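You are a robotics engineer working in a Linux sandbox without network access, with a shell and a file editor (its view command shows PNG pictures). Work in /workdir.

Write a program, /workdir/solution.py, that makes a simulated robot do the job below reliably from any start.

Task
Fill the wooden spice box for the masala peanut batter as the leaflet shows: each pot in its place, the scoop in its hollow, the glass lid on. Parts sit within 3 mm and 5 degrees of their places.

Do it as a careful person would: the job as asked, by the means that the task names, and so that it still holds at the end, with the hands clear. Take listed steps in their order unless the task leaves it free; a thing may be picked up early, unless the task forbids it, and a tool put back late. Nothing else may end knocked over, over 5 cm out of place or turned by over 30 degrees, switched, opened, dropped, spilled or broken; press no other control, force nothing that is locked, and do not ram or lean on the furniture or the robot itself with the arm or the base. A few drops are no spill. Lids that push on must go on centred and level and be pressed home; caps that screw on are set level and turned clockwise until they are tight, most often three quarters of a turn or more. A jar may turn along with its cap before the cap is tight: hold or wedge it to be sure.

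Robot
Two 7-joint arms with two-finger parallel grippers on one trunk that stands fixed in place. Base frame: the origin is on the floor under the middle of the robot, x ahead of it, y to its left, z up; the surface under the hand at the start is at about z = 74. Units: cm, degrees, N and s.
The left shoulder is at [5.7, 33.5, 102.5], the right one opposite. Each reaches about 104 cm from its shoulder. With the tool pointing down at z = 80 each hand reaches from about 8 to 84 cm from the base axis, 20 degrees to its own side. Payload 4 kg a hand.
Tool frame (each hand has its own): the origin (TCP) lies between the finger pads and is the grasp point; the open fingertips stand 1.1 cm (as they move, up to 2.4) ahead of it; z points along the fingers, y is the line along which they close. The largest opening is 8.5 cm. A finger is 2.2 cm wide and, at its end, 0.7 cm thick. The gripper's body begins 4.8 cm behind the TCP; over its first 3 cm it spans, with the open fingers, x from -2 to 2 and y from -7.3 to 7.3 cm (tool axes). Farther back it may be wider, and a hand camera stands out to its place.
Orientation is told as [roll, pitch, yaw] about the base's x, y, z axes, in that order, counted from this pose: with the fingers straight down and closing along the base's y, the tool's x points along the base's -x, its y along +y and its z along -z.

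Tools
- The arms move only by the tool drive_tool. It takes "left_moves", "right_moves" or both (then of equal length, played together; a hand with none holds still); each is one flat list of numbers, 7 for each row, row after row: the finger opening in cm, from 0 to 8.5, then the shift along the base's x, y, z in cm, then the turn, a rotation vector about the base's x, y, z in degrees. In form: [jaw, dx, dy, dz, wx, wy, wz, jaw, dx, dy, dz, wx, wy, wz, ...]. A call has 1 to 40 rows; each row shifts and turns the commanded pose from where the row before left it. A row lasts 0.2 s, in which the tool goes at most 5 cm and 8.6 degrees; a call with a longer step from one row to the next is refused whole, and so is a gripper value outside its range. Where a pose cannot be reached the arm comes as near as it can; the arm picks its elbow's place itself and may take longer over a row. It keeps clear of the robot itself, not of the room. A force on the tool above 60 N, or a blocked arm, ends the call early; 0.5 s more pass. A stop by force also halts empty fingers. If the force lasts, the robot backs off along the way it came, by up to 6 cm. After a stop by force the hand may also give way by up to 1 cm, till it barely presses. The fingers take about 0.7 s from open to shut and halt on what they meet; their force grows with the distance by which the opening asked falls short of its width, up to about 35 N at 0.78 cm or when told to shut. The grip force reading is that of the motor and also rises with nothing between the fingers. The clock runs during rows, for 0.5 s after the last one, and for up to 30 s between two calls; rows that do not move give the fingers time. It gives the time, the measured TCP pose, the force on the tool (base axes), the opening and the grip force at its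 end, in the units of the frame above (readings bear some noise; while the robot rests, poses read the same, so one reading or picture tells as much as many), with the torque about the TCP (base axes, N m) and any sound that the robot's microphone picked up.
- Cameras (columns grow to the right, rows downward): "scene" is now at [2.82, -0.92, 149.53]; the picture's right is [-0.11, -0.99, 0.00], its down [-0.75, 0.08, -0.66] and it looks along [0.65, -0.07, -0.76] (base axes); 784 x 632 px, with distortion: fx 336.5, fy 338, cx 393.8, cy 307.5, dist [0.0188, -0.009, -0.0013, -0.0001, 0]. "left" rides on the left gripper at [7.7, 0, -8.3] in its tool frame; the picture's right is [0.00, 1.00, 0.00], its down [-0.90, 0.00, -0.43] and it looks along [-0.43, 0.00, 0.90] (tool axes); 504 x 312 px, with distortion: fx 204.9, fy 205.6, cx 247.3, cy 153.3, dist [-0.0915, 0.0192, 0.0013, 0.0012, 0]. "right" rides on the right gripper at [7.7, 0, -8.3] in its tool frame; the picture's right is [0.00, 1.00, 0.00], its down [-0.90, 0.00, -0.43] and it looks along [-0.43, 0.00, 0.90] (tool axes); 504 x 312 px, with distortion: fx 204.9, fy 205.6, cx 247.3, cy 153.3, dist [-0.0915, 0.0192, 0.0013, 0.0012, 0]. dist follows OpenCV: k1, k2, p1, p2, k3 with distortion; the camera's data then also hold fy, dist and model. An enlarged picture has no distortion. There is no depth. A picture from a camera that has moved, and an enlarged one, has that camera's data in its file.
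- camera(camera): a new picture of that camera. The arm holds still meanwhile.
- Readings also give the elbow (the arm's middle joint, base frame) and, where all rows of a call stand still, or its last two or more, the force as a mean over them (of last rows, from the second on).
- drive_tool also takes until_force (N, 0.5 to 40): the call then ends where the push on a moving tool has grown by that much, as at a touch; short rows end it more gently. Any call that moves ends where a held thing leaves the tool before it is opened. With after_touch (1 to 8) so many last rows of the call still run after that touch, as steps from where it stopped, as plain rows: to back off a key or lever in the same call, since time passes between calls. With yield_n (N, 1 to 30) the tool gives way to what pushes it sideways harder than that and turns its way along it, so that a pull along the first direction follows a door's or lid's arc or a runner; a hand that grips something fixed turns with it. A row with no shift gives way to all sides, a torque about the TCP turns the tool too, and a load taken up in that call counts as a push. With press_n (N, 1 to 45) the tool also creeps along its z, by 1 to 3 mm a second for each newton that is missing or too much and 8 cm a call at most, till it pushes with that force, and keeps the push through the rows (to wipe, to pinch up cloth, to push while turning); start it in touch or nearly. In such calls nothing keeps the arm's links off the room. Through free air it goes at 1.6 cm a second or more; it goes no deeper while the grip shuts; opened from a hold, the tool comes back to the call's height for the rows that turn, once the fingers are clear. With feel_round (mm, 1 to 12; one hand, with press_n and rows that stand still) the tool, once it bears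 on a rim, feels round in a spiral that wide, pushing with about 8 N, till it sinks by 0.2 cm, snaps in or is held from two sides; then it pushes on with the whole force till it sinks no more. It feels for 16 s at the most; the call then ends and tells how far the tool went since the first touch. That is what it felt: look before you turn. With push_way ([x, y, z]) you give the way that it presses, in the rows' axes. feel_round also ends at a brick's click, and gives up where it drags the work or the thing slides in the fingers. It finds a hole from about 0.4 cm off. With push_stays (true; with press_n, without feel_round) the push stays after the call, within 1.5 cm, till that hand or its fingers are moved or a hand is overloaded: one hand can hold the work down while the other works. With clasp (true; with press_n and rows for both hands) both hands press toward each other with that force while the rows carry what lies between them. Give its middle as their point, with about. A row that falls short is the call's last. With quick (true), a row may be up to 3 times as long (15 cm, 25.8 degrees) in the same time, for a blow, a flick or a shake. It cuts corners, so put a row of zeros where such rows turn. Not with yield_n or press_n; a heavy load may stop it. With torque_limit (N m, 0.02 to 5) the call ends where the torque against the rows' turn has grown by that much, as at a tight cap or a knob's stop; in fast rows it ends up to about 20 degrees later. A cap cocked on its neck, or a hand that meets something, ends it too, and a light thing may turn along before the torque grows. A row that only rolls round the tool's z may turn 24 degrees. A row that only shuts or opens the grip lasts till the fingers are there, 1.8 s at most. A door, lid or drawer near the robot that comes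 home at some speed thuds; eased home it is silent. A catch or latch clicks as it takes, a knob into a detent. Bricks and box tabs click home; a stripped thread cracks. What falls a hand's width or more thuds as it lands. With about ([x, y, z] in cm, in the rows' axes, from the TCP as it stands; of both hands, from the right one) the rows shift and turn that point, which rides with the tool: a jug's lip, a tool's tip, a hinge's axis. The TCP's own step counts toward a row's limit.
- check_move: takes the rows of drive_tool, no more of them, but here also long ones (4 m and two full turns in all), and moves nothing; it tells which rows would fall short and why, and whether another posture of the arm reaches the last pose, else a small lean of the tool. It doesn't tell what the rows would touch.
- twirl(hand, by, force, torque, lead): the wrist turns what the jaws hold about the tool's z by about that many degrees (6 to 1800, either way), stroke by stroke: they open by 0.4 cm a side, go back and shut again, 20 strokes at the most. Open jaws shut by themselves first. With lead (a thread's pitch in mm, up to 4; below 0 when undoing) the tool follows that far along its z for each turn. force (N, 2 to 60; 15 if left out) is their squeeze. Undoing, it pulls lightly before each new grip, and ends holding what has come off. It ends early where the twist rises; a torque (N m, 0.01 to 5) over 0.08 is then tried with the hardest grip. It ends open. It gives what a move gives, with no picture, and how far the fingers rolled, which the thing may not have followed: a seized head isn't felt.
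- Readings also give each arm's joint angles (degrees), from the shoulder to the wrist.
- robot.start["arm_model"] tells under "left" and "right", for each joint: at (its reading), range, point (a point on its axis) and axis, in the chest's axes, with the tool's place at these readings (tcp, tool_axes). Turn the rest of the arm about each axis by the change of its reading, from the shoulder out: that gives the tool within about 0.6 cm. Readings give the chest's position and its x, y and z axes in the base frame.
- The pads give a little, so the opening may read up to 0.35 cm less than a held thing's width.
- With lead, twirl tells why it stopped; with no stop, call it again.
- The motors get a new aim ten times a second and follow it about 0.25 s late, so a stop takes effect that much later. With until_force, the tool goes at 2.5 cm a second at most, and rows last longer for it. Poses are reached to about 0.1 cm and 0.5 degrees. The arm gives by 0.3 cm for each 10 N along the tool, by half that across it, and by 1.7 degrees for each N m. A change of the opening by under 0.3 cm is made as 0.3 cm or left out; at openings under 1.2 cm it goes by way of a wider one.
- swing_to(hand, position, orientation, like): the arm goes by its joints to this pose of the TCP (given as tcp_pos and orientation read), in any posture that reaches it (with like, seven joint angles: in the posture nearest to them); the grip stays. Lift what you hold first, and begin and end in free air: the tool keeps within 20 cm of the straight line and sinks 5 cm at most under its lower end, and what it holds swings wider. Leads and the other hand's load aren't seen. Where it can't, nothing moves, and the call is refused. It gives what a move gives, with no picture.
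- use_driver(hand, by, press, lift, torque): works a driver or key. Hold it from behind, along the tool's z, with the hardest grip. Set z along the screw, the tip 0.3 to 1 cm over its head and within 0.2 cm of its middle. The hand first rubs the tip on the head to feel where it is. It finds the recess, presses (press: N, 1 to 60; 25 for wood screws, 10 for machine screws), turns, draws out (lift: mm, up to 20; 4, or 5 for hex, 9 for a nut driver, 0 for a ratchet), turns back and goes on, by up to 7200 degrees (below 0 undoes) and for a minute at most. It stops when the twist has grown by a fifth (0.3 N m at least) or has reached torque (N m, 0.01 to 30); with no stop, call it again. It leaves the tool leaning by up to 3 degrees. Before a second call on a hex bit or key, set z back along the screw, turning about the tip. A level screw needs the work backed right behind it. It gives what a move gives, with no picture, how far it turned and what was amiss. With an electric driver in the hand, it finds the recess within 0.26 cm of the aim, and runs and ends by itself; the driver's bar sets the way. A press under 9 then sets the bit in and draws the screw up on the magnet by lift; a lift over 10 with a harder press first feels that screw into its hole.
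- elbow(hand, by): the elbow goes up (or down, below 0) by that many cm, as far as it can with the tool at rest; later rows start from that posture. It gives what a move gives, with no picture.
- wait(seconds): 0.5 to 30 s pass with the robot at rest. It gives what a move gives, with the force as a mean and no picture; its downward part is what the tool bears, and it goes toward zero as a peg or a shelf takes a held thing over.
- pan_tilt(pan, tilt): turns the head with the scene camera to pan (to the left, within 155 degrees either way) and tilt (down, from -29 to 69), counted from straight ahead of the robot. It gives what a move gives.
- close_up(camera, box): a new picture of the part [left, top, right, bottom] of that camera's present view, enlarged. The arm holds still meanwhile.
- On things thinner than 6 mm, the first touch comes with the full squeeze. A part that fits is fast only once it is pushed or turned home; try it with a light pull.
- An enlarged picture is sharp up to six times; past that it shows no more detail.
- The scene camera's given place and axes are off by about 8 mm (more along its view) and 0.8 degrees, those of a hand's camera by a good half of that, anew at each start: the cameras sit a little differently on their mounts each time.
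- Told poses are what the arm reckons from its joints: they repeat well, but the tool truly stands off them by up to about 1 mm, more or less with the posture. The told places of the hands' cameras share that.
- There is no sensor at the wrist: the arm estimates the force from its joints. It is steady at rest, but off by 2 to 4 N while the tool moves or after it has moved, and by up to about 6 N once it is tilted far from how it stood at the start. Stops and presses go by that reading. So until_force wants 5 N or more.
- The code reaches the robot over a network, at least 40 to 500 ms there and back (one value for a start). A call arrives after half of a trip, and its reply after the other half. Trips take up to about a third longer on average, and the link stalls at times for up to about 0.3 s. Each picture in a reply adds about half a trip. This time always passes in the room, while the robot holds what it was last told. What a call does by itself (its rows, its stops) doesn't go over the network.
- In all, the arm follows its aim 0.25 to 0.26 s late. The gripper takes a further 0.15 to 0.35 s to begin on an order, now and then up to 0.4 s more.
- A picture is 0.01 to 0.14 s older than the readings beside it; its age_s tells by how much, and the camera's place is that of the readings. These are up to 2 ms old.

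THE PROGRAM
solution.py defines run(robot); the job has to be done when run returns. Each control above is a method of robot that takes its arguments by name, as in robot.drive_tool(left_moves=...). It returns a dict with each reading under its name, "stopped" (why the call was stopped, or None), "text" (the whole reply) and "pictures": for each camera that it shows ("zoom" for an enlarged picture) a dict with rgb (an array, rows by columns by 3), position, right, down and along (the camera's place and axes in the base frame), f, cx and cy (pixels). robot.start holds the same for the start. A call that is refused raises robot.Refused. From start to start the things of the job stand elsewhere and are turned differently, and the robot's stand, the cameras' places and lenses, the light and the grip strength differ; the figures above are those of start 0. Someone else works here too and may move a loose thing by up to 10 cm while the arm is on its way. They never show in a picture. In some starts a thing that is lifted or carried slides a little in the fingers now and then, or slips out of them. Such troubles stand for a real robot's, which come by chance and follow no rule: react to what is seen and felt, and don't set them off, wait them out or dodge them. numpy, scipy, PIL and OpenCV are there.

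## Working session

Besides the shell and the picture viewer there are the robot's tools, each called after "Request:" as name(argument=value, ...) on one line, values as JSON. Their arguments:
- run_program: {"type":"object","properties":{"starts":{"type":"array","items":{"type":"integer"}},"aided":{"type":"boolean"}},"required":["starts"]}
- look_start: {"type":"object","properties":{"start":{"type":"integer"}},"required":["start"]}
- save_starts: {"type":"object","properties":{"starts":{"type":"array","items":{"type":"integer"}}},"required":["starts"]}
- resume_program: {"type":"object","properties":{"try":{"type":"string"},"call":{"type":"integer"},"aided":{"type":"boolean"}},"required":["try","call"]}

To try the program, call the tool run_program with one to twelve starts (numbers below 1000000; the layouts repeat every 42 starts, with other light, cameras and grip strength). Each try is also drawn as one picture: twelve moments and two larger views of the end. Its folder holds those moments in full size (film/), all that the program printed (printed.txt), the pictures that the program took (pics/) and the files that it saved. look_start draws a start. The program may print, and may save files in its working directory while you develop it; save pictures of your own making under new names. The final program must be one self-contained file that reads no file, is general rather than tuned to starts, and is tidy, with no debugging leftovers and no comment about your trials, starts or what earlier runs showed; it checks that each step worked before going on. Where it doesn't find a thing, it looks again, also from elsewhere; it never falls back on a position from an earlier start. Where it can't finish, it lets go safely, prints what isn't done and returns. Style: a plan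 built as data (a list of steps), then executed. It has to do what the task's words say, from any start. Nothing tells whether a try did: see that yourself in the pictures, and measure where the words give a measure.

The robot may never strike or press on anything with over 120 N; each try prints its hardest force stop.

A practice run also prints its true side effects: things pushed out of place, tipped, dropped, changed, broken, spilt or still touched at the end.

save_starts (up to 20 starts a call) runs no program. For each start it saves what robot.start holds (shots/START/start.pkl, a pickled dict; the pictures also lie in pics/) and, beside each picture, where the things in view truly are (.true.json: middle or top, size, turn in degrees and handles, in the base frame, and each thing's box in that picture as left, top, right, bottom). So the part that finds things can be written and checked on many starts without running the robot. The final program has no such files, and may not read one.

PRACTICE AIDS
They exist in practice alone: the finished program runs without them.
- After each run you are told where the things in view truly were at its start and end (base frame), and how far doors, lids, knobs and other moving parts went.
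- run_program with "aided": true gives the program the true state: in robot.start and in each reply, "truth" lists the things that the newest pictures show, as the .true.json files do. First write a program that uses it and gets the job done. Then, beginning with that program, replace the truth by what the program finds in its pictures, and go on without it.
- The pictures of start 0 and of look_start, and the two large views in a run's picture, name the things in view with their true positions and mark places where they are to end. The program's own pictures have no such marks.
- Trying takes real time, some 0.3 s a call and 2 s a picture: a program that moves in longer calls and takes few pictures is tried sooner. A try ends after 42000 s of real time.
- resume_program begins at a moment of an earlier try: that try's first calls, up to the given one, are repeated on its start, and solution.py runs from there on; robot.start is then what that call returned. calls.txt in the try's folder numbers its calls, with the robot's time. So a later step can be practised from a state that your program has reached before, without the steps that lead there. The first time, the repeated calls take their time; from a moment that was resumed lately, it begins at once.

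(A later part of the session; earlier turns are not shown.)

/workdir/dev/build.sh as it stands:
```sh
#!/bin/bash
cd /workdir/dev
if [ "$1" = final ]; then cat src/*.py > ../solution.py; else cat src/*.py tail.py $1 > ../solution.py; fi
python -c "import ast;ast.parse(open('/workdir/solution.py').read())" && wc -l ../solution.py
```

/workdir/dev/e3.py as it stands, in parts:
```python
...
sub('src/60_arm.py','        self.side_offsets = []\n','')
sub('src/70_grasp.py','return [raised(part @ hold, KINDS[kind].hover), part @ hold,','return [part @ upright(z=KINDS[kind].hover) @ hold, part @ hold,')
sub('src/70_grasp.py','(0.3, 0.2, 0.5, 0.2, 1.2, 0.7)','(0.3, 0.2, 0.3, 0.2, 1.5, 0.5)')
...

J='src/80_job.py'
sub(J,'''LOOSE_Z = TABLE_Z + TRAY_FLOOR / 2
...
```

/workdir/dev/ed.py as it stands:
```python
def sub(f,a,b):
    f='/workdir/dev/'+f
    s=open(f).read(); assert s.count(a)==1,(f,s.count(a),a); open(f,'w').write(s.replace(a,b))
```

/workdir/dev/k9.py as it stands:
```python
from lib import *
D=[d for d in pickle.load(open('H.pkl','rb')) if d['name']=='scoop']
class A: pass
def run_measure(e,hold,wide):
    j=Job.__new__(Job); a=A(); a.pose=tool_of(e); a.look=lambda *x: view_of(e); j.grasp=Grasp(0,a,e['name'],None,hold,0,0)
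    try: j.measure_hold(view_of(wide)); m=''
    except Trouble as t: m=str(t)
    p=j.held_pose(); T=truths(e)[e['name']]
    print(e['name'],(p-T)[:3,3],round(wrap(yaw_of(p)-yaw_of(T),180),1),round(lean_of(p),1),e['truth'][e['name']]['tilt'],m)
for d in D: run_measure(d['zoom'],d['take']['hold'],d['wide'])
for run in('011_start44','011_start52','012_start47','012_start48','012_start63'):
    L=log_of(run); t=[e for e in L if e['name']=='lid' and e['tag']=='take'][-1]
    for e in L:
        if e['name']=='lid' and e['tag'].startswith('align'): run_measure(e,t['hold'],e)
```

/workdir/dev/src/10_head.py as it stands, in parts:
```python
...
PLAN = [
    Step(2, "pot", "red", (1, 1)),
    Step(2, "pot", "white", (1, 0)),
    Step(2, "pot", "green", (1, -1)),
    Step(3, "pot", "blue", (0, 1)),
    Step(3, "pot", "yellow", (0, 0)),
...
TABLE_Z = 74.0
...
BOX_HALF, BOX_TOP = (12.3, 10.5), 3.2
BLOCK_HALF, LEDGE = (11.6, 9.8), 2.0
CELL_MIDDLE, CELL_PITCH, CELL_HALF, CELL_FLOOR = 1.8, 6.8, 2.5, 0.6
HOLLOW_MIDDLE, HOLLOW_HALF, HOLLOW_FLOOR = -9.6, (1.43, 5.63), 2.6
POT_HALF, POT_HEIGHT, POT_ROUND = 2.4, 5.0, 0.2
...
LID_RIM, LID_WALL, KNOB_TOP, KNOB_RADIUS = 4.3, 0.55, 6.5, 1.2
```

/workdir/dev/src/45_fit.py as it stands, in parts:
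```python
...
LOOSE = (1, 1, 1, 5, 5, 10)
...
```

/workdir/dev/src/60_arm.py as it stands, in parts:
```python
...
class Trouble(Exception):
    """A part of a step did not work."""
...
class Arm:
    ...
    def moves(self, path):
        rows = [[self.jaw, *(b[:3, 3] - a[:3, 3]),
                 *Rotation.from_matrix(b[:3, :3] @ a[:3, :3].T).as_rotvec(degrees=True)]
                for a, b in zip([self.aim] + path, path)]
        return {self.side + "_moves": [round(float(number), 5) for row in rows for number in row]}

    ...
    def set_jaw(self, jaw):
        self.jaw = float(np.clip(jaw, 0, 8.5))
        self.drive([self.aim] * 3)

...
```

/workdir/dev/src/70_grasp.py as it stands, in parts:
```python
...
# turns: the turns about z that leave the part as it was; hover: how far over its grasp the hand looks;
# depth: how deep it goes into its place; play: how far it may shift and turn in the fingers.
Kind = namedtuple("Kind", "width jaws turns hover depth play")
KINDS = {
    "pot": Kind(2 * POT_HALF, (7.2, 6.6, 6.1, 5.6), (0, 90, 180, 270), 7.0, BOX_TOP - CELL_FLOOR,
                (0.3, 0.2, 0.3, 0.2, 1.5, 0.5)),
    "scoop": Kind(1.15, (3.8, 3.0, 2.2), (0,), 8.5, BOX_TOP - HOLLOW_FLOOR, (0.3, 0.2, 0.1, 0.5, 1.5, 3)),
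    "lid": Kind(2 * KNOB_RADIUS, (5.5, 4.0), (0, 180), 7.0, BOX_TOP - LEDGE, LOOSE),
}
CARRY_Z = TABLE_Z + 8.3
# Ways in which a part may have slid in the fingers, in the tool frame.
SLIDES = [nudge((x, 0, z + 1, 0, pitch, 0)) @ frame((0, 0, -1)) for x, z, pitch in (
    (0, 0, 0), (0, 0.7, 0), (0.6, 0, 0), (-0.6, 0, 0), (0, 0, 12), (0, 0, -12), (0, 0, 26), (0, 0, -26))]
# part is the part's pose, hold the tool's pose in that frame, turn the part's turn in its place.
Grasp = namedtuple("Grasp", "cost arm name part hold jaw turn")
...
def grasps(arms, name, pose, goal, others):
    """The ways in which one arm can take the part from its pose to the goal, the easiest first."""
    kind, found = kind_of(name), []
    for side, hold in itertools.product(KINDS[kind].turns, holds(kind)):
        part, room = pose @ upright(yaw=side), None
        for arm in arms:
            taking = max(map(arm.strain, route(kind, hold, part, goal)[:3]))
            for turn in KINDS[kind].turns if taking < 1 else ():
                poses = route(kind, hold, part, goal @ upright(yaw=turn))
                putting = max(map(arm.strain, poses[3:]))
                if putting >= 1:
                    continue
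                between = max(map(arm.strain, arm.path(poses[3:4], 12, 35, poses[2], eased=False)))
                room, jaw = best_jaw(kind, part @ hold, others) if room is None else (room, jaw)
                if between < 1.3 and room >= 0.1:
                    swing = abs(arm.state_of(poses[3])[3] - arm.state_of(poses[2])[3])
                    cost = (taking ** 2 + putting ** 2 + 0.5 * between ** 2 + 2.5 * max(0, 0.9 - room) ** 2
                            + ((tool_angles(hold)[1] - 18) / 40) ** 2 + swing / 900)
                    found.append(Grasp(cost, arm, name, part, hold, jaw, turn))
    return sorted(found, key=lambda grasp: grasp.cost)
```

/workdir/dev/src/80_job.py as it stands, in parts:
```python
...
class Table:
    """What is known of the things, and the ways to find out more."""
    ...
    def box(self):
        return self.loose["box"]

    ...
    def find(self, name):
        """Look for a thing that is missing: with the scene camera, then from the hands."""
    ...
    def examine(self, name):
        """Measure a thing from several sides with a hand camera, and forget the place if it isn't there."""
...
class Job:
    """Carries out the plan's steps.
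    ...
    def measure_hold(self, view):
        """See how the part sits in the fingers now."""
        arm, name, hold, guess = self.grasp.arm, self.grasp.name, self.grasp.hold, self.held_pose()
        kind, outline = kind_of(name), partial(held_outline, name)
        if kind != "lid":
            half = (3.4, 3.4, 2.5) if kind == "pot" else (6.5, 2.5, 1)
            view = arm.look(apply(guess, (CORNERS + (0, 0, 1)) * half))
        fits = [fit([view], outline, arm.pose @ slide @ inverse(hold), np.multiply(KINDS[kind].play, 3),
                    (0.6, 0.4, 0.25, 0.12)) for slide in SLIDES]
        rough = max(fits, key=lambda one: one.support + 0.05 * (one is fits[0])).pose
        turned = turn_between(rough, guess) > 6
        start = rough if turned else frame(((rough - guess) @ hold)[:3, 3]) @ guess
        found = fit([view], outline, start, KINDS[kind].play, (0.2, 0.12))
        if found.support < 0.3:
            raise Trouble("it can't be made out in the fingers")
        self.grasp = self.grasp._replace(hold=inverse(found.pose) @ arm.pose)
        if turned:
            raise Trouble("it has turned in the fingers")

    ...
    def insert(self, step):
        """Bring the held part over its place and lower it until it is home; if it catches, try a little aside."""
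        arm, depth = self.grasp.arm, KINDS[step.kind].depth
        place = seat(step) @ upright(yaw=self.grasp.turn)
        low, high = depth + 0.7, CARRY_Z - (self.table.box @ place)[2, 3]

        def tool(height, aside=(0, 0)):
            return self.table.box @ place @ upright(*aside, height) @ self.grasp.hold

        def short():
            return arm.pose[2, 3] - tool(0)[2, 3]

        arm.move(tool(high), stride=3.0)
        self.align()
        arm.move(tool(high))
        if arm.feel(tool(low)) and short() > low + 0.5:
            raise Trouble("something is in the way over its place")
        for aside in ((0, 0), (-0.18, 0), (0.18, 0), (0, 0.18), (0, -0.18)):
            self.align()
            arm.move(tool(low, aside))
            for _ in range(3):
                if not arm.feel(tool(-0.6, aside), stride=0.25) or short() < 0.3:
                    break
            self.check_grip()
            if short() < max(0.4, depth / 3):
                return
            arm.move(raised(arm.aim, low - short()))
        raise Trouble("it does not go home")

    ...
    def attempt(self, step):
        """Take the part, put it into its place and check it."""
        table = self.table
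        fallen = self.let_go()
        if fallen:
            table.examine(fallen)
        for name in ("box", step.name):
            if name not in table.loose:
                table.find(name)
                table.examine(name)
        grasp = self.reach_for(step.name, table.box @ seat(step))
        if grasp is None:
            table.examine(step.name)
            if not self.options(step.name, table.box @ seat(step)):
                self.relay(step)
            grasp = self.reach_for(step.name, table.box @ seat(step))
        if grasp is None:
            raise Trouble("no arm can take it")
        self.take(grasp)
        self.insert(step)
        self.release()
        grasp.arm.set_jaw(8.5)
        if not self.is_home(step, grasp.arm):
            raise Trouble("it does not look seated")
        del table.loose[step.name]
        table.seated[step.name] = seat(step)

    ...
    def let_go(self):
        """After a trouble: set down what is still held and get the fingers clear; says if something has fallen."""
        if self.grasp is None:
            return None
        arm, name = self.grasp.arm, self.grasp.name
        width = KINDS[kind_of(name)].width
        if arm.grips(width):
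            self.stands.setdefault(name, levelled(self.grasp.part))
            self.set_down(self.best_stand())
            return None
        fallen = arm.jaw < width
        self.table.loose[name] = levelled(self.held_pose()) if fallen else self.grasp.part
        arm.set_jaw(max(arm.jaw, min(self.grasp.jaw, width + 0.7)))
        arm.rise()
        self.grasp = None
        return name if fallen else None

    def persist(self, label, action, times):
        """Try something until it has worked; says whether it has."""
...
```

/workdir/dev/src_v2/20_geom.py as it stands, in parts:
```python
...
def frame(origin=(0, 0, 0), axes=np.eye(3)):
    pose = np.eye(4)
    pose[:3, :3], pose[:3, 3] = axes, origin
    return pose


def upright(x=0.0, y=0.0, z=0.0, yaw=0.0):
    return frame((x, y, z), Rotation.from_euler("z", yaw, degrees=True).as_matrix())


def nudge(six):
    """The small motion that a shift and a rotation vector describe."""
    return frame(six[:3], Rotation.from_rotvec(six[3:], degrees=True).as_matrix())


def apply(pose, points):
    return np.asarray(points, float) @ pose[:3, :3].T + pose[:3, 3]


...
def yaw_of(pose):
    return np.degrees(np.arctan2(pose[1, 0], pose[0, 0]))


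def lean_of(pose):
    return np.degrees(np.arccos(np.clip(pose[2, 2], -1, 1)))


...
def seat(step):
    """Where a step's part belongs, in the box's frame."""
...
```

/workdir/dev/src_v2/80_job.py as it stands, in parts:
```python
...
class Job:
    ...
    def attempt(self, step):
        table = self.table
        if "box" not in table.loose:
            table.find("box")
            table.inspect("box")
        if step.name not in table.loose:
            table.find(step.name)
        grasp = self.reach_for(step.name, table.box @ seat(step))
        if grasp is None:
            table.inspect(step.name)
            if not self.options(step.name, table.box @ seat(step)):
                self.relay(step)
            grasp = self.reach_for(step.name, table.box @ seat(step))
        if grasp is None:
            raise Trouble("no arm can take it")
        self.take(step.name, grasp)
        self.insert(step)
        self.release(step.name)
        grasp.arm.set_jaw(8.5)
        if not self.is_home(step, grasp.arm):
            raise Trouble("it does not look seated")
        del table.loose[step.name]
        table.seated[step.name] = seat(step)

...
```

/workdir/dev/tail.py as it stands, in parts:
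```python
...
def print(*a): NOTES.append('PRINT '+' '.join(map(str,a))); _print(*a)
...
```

View /tmp/v.png

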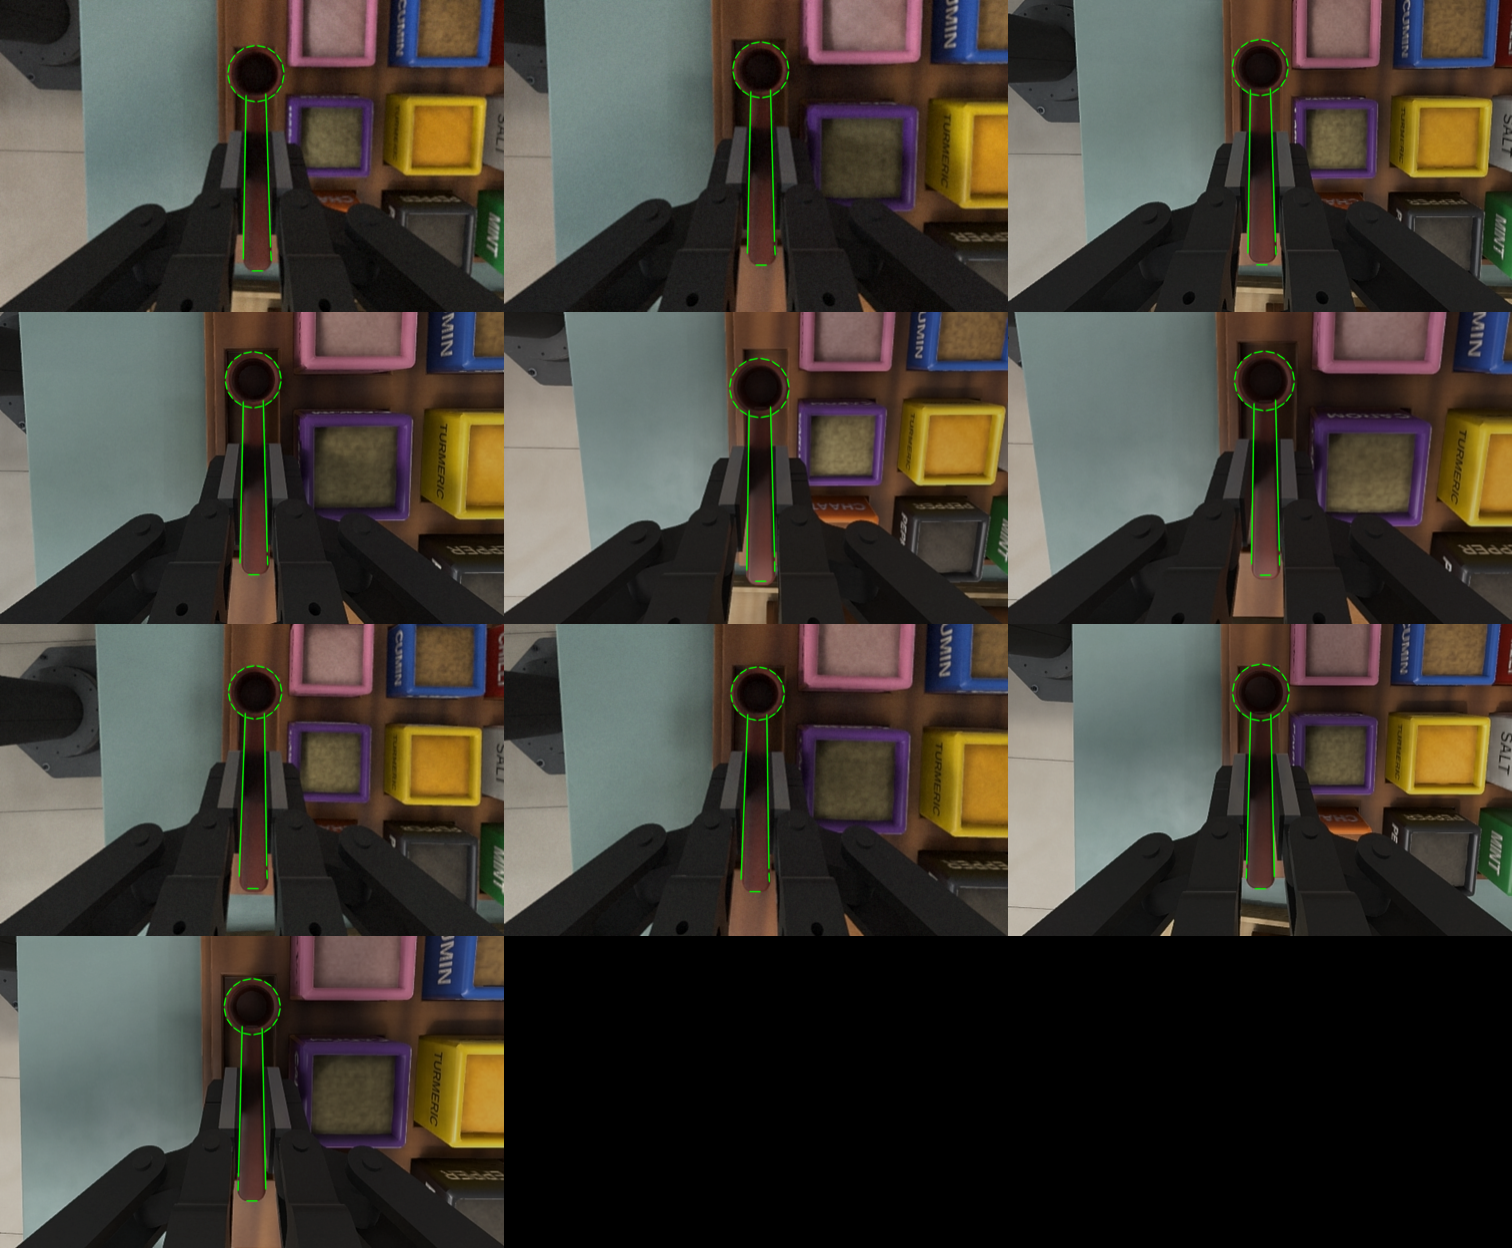

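```bash
cd /workdir/dev; cp -r src src_v3; python - <<'E'
from ed import sub
sub('src/70_grasp.py','''# depth: how deep it goes into its place; play: how far it may shift and turn in the fingers.
Kind = namedtuple("Kind", "width jaws turns hover depth play")
KINDS = {
    "pot": Kind(2 * POT_HALF, (7.2, 6.6, 6.1, 5.6), (0, 90, 180, 270), 7.0, BOX_TOP - CELL_FLOOR,
                (0.3, 0.2, 0.3, 0.2, 1.5, 0.5)),
    "scoop": Kind(1.15, (3.8, 3.0, 2.2), (0,), 8.5, BOX_TOP - HOLLOW_FLOOR, (0.3, 0.2, 0.1, 0.5, 1.5, 3)),
    "lid": Kind(2 * KNOB_RADIUS, (5.5, 4.0), (0, 180), 7.0, BOX_TOP - LEDGE, LOOSE),
}
CARRY_Z = TABLE_Z + 8.3
# Ways in which a part may have slid in the fingers, in the tool frame.
SLIDES = [nudge((x, 0, z + 1, 0, pitch, 0)) @ frame((0, 0, -1)) for x, z, pitch in (
    (0, 0, 0), (0, 0.7, 0), (0.6, 0, 0), (-0.6, 0, 0), (0, 0, 12), (0, 0, -12), (0, 0, 26), (0, 0, -26))]
''','''# room: the least that the fingers need beside them; depth: how deep it goes into its place;
# slides: the ways it may have slid in the fingers, in the tool frame; play: how far it may be off those.
Kind = namedtuple("Kind", "width jaws turns hover room depth slides play")
SLIDES = [nudge((x, 0, z + 1, 0, pitch, 0)) @ frame((0, 0, -1)) for x, z, pitch in (
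    (0, 0, 0), (0.6, 0, 0), (-0.6, 0, 0), (0, 0.7, 0), (0, 0, 12), (0, 0, -12), (0, 0, 26), (0, 0, -26))]
KINDS = {
    "pot": Kind(2 * POT_HALF, (7.2, 6.6, 6.1, 5.6), (0, 90, 180, 270), 7.0, 0.1, BOX_TOP - CELL_FLOOR,
                SLIDES, (0.3, 0.2, 0.3, 0.2, 1.5, 0.5)),
    "scoop": Kind(1.15, (3.8, 3.0, 2.2, 1.8), (0,), 8.5, -0.2, BOX_TOP - HOLLOW_FLOOR,
                  SLIDES[:3], (0.3, 0.2, 0.06, 0.4, 0.6, 1.5)),
    "lid": Kind(2 * KNOB_RADIUS, (5.5, 4.0), (0, 180), 7.0, 0.1, BOX_TOP - LEDGE, SLIDES, LOOSE),
}
CARRY_Z = TABLE_Z + 8.3
''')
sub('src/70_grasp.py','room >= 0.1:','room >= KINDS[kind].room:')
sub('src/80_job.py','for slide in SLIDES]','for slide in KINDS[kind].slides]')
sub('src/80_job.py','''        for name in ("box", step.name):
            if name not in table.loose:
                table.find(name)
                table.examine(name)
''','''        if "box" not in table.loose:
            table.find("box")
        if step.name not in table.loose:
            table.find(step.name)
            table.examine(step.name)
''')
sub('src/80_job.py','get the fingers clear; says if something has fallen."""','get the fingers clear; names what has fallen."""')
E
python k9.py; ./build.sh
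```

```text
scoop [0.15 0.01 0.08] -0.1 0.2 0 
scoop [0.1  0.12 0.16] 0.2 1.2 1 
scoop [ 0.03 -0.09  0.  ] 0.0 0.3 0 
scoop [-0.03 -0.07  0.06] -0.4 0.9 1 
scoop [-0.06 -0.05  0.4 ] -0.4 0.3 2 
scoop [-0.11 -0.02  0.3 ] -1.6 0.3 2 
scoop [0.01 0.09 0.32] -0.1 0.1 0 
scoop [0.01 0.13 0.32] -0.4 1.3 1 
scoop [-0.01  0.08  0.1 ] 0.7 0.2 0 
scoop [0.02 0.   0.04] 0.7 0.5 0 
lid [0.07 0.05 0.09] -0.1 0.5 1 
lid [0.08 0.06 0.04] -1.1 0.5 0 
lid [ 0.03 -0.08 -0.08] -0.1 1.0 0 
lid [-0.04 -0.03 -0.01] -0.1 0.4 1 
lid [-0.   -0.11 -0.02] -0.2 0.2 0 
lid [-0.03  0.06  0.04] -1.5 0.6 0 
lid [0.14 0.08 0.04] -0.2 0.7 0 
lid [0.04 0.06 0.15] -0.7 0.4 1 
lid [-0.02 -0.04  0.2 ] -0.1 0.9 1 
lid [0.01 0.04 0.1 ] 0.4 0.2 1 
1477 ../solution.py
```

```bash
cd /workdir/dev; python - <<'E'
from ed import sub
sub('src/80_job.py','if short() < max(0.4, depth / 3):','if short() < max(0.5, depth / 3):')
E
./build.sh
```

```text
1477 ../solution.py
```

Request:
run_program(starts=[43,45,10,48], aided=true)

```text
start 43: the program ran to its end; ended at 476 s after 289 calls; force stops 0; side effects: none; picture: runs/013_start43/film.png
truly, at the start (base frame, cm): wooden spice box middle [72.9, -5.2, 75.6], turned -90.0 degrees; red chilli pot middle [64.2, 21.0, 77.3], turned -94.0 degrees; white salt pot middle [77.0, 14.2, 77.3], turned 179.0 degrees; green mint pot middle [52.8, -15.8, 76.5], turned 19.0 degrees; blue cumin pot middle [72.7, 29.4, 77.3], turned -91.0 degrees; yellow turmeric pot middle [55.1, -59.1, 76.5], turned 165.0 degrees; black pepper pot middle [64.4, 11.4, 77.3], turned -129.0 degrees; pink rock salt pot middle [59.9, -24.2, 77.3], turned -16.0 degrees; purple carom pot middle [55.5, -8.1, 76.5], turned -85.0 degrees; orange chaat pot middle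 [72.7, 21.0, 77.3], turned -92.0 degrees; wooden scoop middle [51.2, 20.5, 74.8], turned 85.0 degrees; glass lid middle [74.2, -35.1, 78.0], turned -2.0 degrees; spice tray middle [69.7, 21.0, 74.7], turned -90.0 degrees; lid tray middle [69.8, -35.0, 74.7], turned -92.0 degrees
truly, at the end (base frame, cm): wooden spice box middle [72.9, -5.2, 75.6], turned -90.0 degrees; red chilli pot middle [81.5, 1.6, 77.1], turned 0.0 degrees; white salt pot middle [81.5, -5.2, 77.1], turned 180.0 degrees; green mint pot middle [81.6, -12.0, 77.1], turned -90.0 degrees; blue cumin pot middle [74.8, 1.5, 77.1], turned -90.0 degrees; yellow turmeric pot middle [74.7, -5.2, 77.1], turned -90.0 degrees; black pepper pot middle [74.8, -12.1, 77.1], turned -180.0 degrees; pink rock salt pot middle [67.9, 1.5, 77.1], turned 0.0 degrees; purple carom pot middle [68.0, -5.3, 77.1], turned -90.0 degrees; orange chaat pot middle [68.0, -12.1, 77.1], turned 0.0 degrees; wooden scoop middle [63.2, -5.3, 77.4], turned -90.0 degrees; glass lid middle [72.9, -5.2, 79.2], turned 90.0 degrees; lid tray middle [69.8, -35.0, 74.7], turned -92.0 degrees
The spice box is filled and shut.
calls 289 clock 476.0 cpu 41 feels 4 aligns 1

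start 45: the program ran to its end; ended at 517 s after 318 calls; force stops 0; side effects: none; picture: runs/013_start45/film.png
truly, at the start (base frame, cm): wooden spice box middle [71.0, -14.3, 75.6], turned -91.0 degrees; red chilli pot middle [53.6, -10.0, 76.5], turned 61.0 degrees; white salt pot middle [77.8, 6.5, 77.3], turned 176.0 degrees; green mint pot middle [58.5, -38.3, 77.3], turned 27.0 degrees; blue cumin pot middle [80.1, 24.4, 77.3], turned -147.0 degrees; yellow turmeric pot middle [57.7, -49.4, 77.3], turned -93.0 degrees; black pepper pot middle [74.3, 43.4, 76.5], turned -63.0 degrees; pink rock salt pot middle [52.3, -20.7, 76.5], turned -137.0 degrees; purple carom pot middle [65.6, 5.4, 77.3], turned 97.0 degrees; orange chaat pot middle [72.7, 15.4, 77.3], turned -91.0 degrees; wooden scoop middle [58.9, 8.2, 75.6], turned -92.0 degrees; glass lid middle [74.1, -41.0, 78.0], turned 0.0 degrees; spice tray middle [69.7, 15.3, 74.7], turned -89.0 degrees; lid tray middle [69.7, -41.0, 74.7], turned -90.0 degrees
truly, at the end (base frame, cm): wooden spice box middle [71.0, -14.3, 75.6], turned -91.0 degrees; red chilli pot middle [79.8, -7.7, 77.1], turned 89.0 degrees; white salt pot middle [79.7, -14.4, 77.1], turned 179.0 degrees; green mint pot middle [79.5, -21.2, 77.1], turned 89.0 degrees; blue cumin pot middle [73.1, -7.6, 77.1], turned 179.0 degrees; yellow turmeric pot middle [72.9, -14.3, 77.1], turned -91.0 degrees; black pepper pot middle [72.7, -21.1, 77.1], turned -1.0 degrees; pink rock salt pot middle [66.2, -7.4, 77.1], turned -92.0 degrees; purple carom pot middle [66.0, -14.2, 77.1], turned 89.0 degrees; orange chaat pot middle [66.0, -20.9, 77.1], turned -1.0 degrees; wooden scoop middle [61.5, -14.1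, 77.4], turned -91.0 degrees; glass lid middle [71.1, -14.3, 79.2], turned 89.0 degrees; lid tray middle [69.7, -41.0, 74.7], turned -90.0 degrees
black: it is not between the fingers
purple: the right arm did not get where it was sent (stopped in row 5 (right hand): the held thing left the tool; the commanded pose is now the measured one)
The spice box is filled and shut.
calls 318 clock 517.3 cpu 47 feels 1 aligns 0

start 10: the program ran to its end; ended at 494 s after 293 calls; force stops 0; side effects: none; picture: runs/013_start10/film.png
truly, at the start (base frame, cm): wooden spice box middle [73.1, -9.7, 75.6], turned -89.0 degrees; red chilli pot middle [58.7, 32.3, 77.3], turned 12.0 degrees; white salt pot middle [74.9, 13.6, 77.3], turned 36.0 degrees; green mint pot middle [57.9, -28.2, 77.3], turned -91.0 degrees; blue cumin pot middle [69.5, 29.9, 77.3], turned 82.0 degrees; yellow turmeric pot middle [55.7, -10.9, 76.5], turned 95.0 degrees; black pepper pot middle [64.0, 13.2, 77.3], turned 173.0 degrees; pink rock salt pot middle [58.9, -40.3, 77.3], turned -79.0 degrees; purple carom pot middle [79.2, 27.5, 77.3], turned 21.0 degrees; orange chaat pot middle [70.5, 23.5, 77.3], turned -97.0 degrees; wooden scoop middle [53.0, 1.5, 74.8], turned -72.0 degrees; glass lid middle [74.0, -37.1, 78.0], turned -2.0 degrees; spice tray middle [67.5, 23.8, 74.7], turned -94.0 degrees
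truly, at the end (base frame, cm): wooden spice box middle [73.1, -9.7, 75.6], turned -89.0 degrees; red chilli pot middle [81.6, -2.8, 77.1], turned -90.0 degrees; white salt pot middle [81.7, -9.5, 77.1], turned 1.0 degrees; green mint pot middle [81.9, -16.3, 77.1], turned -179.0 degrees; blue cumin pot middle [74.9, -2.9, 77.1], turned 1.0 degrees; yellow turmeric pot middle [74.9, -9.6, 77.1], turned 1.0 degrees; black pepper pot middle [75.1, -16.4, 77.1], turned -179.0 degrees; pink rock salt pot middle [68.1, -2.9, 77.1], turned -89.0 degrees; purple carom pot middle [68.1, -9.7, 77.1], turned 1.0 degrees; orange chaat pot middle [68.2, -16.5, 77.1], turned 1.0 degrees; wooden scoop middle [63.6, -9.6, 77.4], turned -90.0 degrees; glass lid middle [73.1, -9.7, 79.2], turned -90.0 degrees; lid tray middle [69.6, -37.0, 74.7], turned -92.0 degrees
The spice box is filled and shut.
calls 293 clock 493.6 cpu 40 feels 6 aligns 1

start 48: the program ran to its end; ended at 548 s after 309 calls; force stops 0; side effects: none; picture: runs/013_start48/film.png
truly, at the start (base frame, cm): wooden spice box middle [72.3, -5.9, 75.6], turned -93.0 degrees; red chilli pot middle [64.1, 24.5, 77.3], turned -96.0 degrees; white salt pot middle [71.9, 31.0, 77.3], turned -14.0 degrees; green mint pot middle [58.4, -26.5, 77.3], turned -89.0 degrees; blue cumin pot middle [78.5, 41.4, 76.5], turned -172.0 degrees; yellow turmeric pot middle [57.7, -45.5, 77.3], turned 80.0 degrees; black pepper pot middle [57.9, 14.6, 77.3], turned -75.0 degrees; pink rock salt pot middle [58.4, -34.9, 77.3], turned -88.0 degrees; purple carom pot middle [54.4, 0.4, 76.5], turned -9.0 degrees; orange chaat pot middle [72.6, 24.2, 77.3], turned -94.0 degrees; wooden scoop middle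 [79.3, 16.5, 75.6], turned -174.0 degrees; glass lid middle [74.8, -35.0, 78.0], turned 0.0 degrees; spice tray middle [69.6, 24.3, 74.7], turned -92.0 degrees
truly, at the end (base frame, cm): wooden spice box middle [72.3, -5.9, 75.6], turned -93.0 degrees; red chilli pot middle [81.3, 0.4, 77.1], turned -3.0 degrees; white salt pot middle [80.8, -6.4, 77.1], turned -93.0 degrees; green mint pot middle [80.6, -13.2, 77.1], turned 177.0 degrees; blue cumin pot middle [74.5, 0.7, 77.1], turned 177.0 degrees; yellow turmeric pot middle [74.1, -6.1, 77.1], turned 177.0 degrees; black pepper pot middle [73.8, -12.8, 77.1], turned -93.0 degrees; pink rock salt pot middle [67.7, 1.2, 77.1], turned -93.0 degrees; purple carom pot middle [67.4, -5.6, 77.1], turned -3.0 degrees; orange chaat pot middle [66.9, -12.4, 77.1], turned -94.0 degrees; wooden scoop middle [62.7, -5.3, 77.4], turned -93.0 degrees; glass lid middle [72.4, -5.9, 79.2], turned 87.0 degrees
The spice box is filled and shut.
calls 309 clock 548.4 cpu 51 feels 1 aligns 0
```

```bash
cd /workdir/runs/013_start45; ls; cat printed.txt; grep -n "PRINT" notes.txt; grep -n -A32 "held thing left" notes.txt | cut -c1-200 | head -70
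```

```text
calls.txt
film
film.png
log.pkl
notes.txt
pics
printed.txt
solution.py
black: it is not between the fingers
purple: the right arm did not get where it was sent (stopped in row 5 (right hand): the held thing left the tool; the commanded pose is now the measured one)
The spice box is filled and shut.
calls 318 clock 517.3 cpu 47 feels 1 aligns 0
265:PRINT black: it is not between the fingers
352:PRINT purple: the right arm did not get where it was sent (stopped in row 5 (right hand): the held thing left the tool; the commanded pose is now the measured one)
510:PRINT The spice box is filled and shut.
351:213 drive r 10 move<insert 340.4 [65.71, -3.34, 87.67] [0.0, 15.1, -176.5] w 3.81 0.0 F [0.5, -0.1, -0.1] stopped in row 5 (right hand): the held thing left the tool; the comma 
352:PRINT purple: the right arm did not get where it was sent (stopped in row 5 (right hand): the held thing left the tool; the commanded pose is now the measured one)
353-214 drive r 3 set_jaw<let_go 342.0 [65.69, -3.31, 87.67] [0.0, 15.0, -176.5] w 5.47 0.0 F [0.3, -1.1, 0.8]  
354-215 drive r 7 go_to_rest<clear_for<examine 344.0 [54.08, -9.17, 97.01] [0.1, 10.2, -153.2] w 5.47 0.0 F [0.9, -0.8, -1.2]  
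355-216 swing r 0 go_to_rest<clear_for<examine 346.8 [41.96, -54.03, 104.03] [0.1, 5.2, 155.1] w 5.47 0.0 F [0.9, 1.0, -0.2]  
356-217 drive l 18 move<examine 351.0 [61.58, -0.7, 94.14] [0.0, 24.8, 148.6] w 8.48 0.0 F [1.0, 0.3, 0.2]  
357-218 PIC 73 left purple examine
358-219 drive l 6 move<examine 352.9 [61.33, 10.36, 94.23] [-0.1, 25.2, 157.1] w 8.48 0.2 F [0.1, 0.4, -0.4]  
359-220 PIC 74 left purple examine
360-221 drive l 8 move<examine 355.2 [51.67, -5.33, 94.21] [-0.2, 25.1, 139.5] w 8.48 0.1 F [-0.8, 0.4, -0.3]  
361-222 PIC 75 left purple examine
362-223 drive l 8 move<examine 357.6 [69.2, -5.25, 94.25] [-0.3, 25.0, 148.3] w 8.48 0.1 F [0.4, -0.7, -0.1]  
363-224 PIC 76 left purple examine
364-      merit purple 1.53 [65.77, 3.22, 75.08, -0.0, -0.0, 2.61]
365-      merit purple 1.53 [65.77, 3.22, 75.08, -0.0, -0.0, 2.6]
366-      merit purple 1.53 [65.77, 3.22, 75.08, -0.0, -0.0, 2.61]
367-      merit purple 1.53 [65.77, 3.22, 75.08, -0.0, -0.0, 2.61]
368-      merit purple 1.53 [65.77, 3.22, 75.08, -0.0, -0.0, 2.62]
369-      merit purple 1.53 [65.77, 3.22, 75.08, -0.0, -0.0, 2.61]
370-225 drive l 8 go_to_rest<clear_for<reach_for 366.5 [51.9, 5.31, 97.05] [0.1, 10.2, 148.8] w 8.48 0.0 F [0.4, -0.6, 0.1]  
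371-226 swing l 0 go_to_rest<clear_for<reach_for 369.5 [41.96, 54.0, 104.01] [0.2, 5.2, -155.2] w 8.48 0.0 F [-1.0, -0.7, -1.1]  
372-228 drive r 20 move<reach_for 374.2 [65.29, 4.74, 87.25] [10.9, 15.3, -175.1] w 7.2 0.1 F [-0.4, -2.1, 0.5]  
373-229 PIC 77 right purple reach_for
374-      merit purple 2.00 [65.89, 2.36, 75.32, -10.68, -0.95, 1.98]
375-      merit scoop 1.40 [59.17, 8.22, 74.8, 0.0, -0.0, -92.23]
376-      merit scoop 1.00 [59.19, 8.21, 74.8, -0.0, -0.0, 90.93]
377-      merit scoop 1.05 [59.19, 8.21, 74.8, -0.0, -0.0, 90.2]
378-      merit scoop 1.40 [59.17, 8.22, 74.8, 0.0, -0.0, -92.23]
379-231 drive r 2 move<reach_for 376.4 [65.39, 4.6, 87.29] [10.9, 15.3, -175.1] w 7.2 0.0 F [1.1, -0.2, -0.4]  
380-232 drive r 16 feel<descend<take 380.1 [65.56, 3.29, 80.49] [10.9, 15.3, -175.1] w 7.2 0.2 F [0.4, -0.9, -0.1]  
381-233 PIC 78 right purple take
382-      merit purple 1.53 [65.83, 2.36, 75.24, -10.68, -0.97, 1.84]
383-234 drive r 3 set_jaw<take 382.0 [65.54, 3.32, 80.52] [10.9, 15.3, -175.1] w 4.8 36.4 F [0.1, 0.9, 0.4]  
384-235 drive r 7 move<take 384.0 [65.47, 3.34, 87.47] [10.9, 15.3, -175.1] w 4.8 37.0 F [1.4, -0.1, -1.3]  
```

View /workdir/runs/013_start45/film.png

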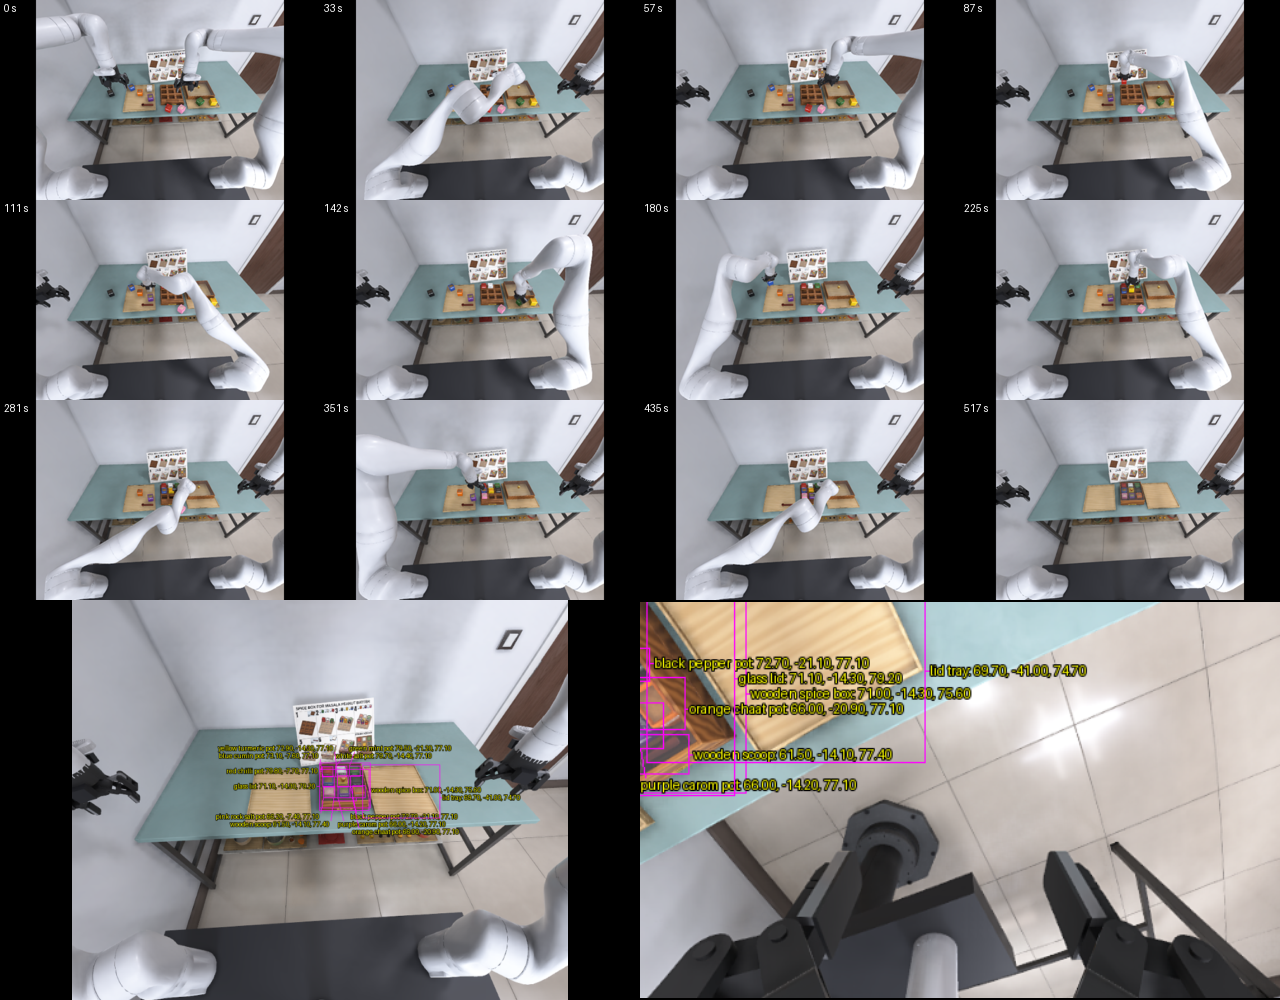

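```bash
cd /workdir/dev; cat > chaos.py <<'E'

# ---- development: drop every part once in mid-carry
import random
_insert=Job.insert; DROPPED=set()
def _chaos_insert(self,step):
    if step.name not in DROPPED:
        DROPPED.add(step.name)
        arm=self.grasp.arm; rnd=random.Random(hash((round(self.table.box[0,3]*100),len(DROPPED))))
        place=seat(step)@upright(yaw=self.grasp.turn); high=CARRY_Z-(self.table.box@place)[2,3]
        goal=self.table.box@place@upright(0,0,high)@self.grasp.hold
        path=arm.path([goal],3.0,7.0)+[goal]*3
        k=rnd.randrange(0,len(path)-3); path=path[:k+3]
        rows=np.reshape(arm.moves(path)[arm.side+'_moves'],(-1,7)); rows[k:,0]=8.0
        arm.reading=arm.robot.drive_tool(**{arm.side+'_moves':rows.ravel().tolist()}); arm.aim=arm.pose
        arm.set_jaw(arm.jaw)
        raise Trouble(f'CHAOS row {k}')
    _insert(self,step)
Job.insert=_chaos_insert
_examine=Table.examine
def _ex(self,name):
    try: _examine(self,name)
    finally:
        t=self.head.robot.truth.get(name,{})
        _print('   examine',name,'true',t.get('centre'),t.get('yaw'),'tilt',t.get('tilt'),'| got',name in self.loose and (np.round(apply(self.loose[name],(0,0,{'scoop':.8,'lid':3.2}.get(name,2.5))),1).tolist(),round(yaw_of(self.loose[name])),round(lean_of(self.loose[name]))))
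Table.examine=_ex
def _run(robot):
    job=Job(robot); job.persist("survey", job.table.survey, 3); bad=[]
    for step in PLAN:
        if not job.persist(step.name, partial(job.attempt, step), 4): bad.append(step.name)
    job.persist("letting go", job.let_go, 3); job.persist("drawing back", job.table.clear_for, 3); print('bad',bad)
E
./build.sh chaos.py
```

```text
1507 ../solution.py
```

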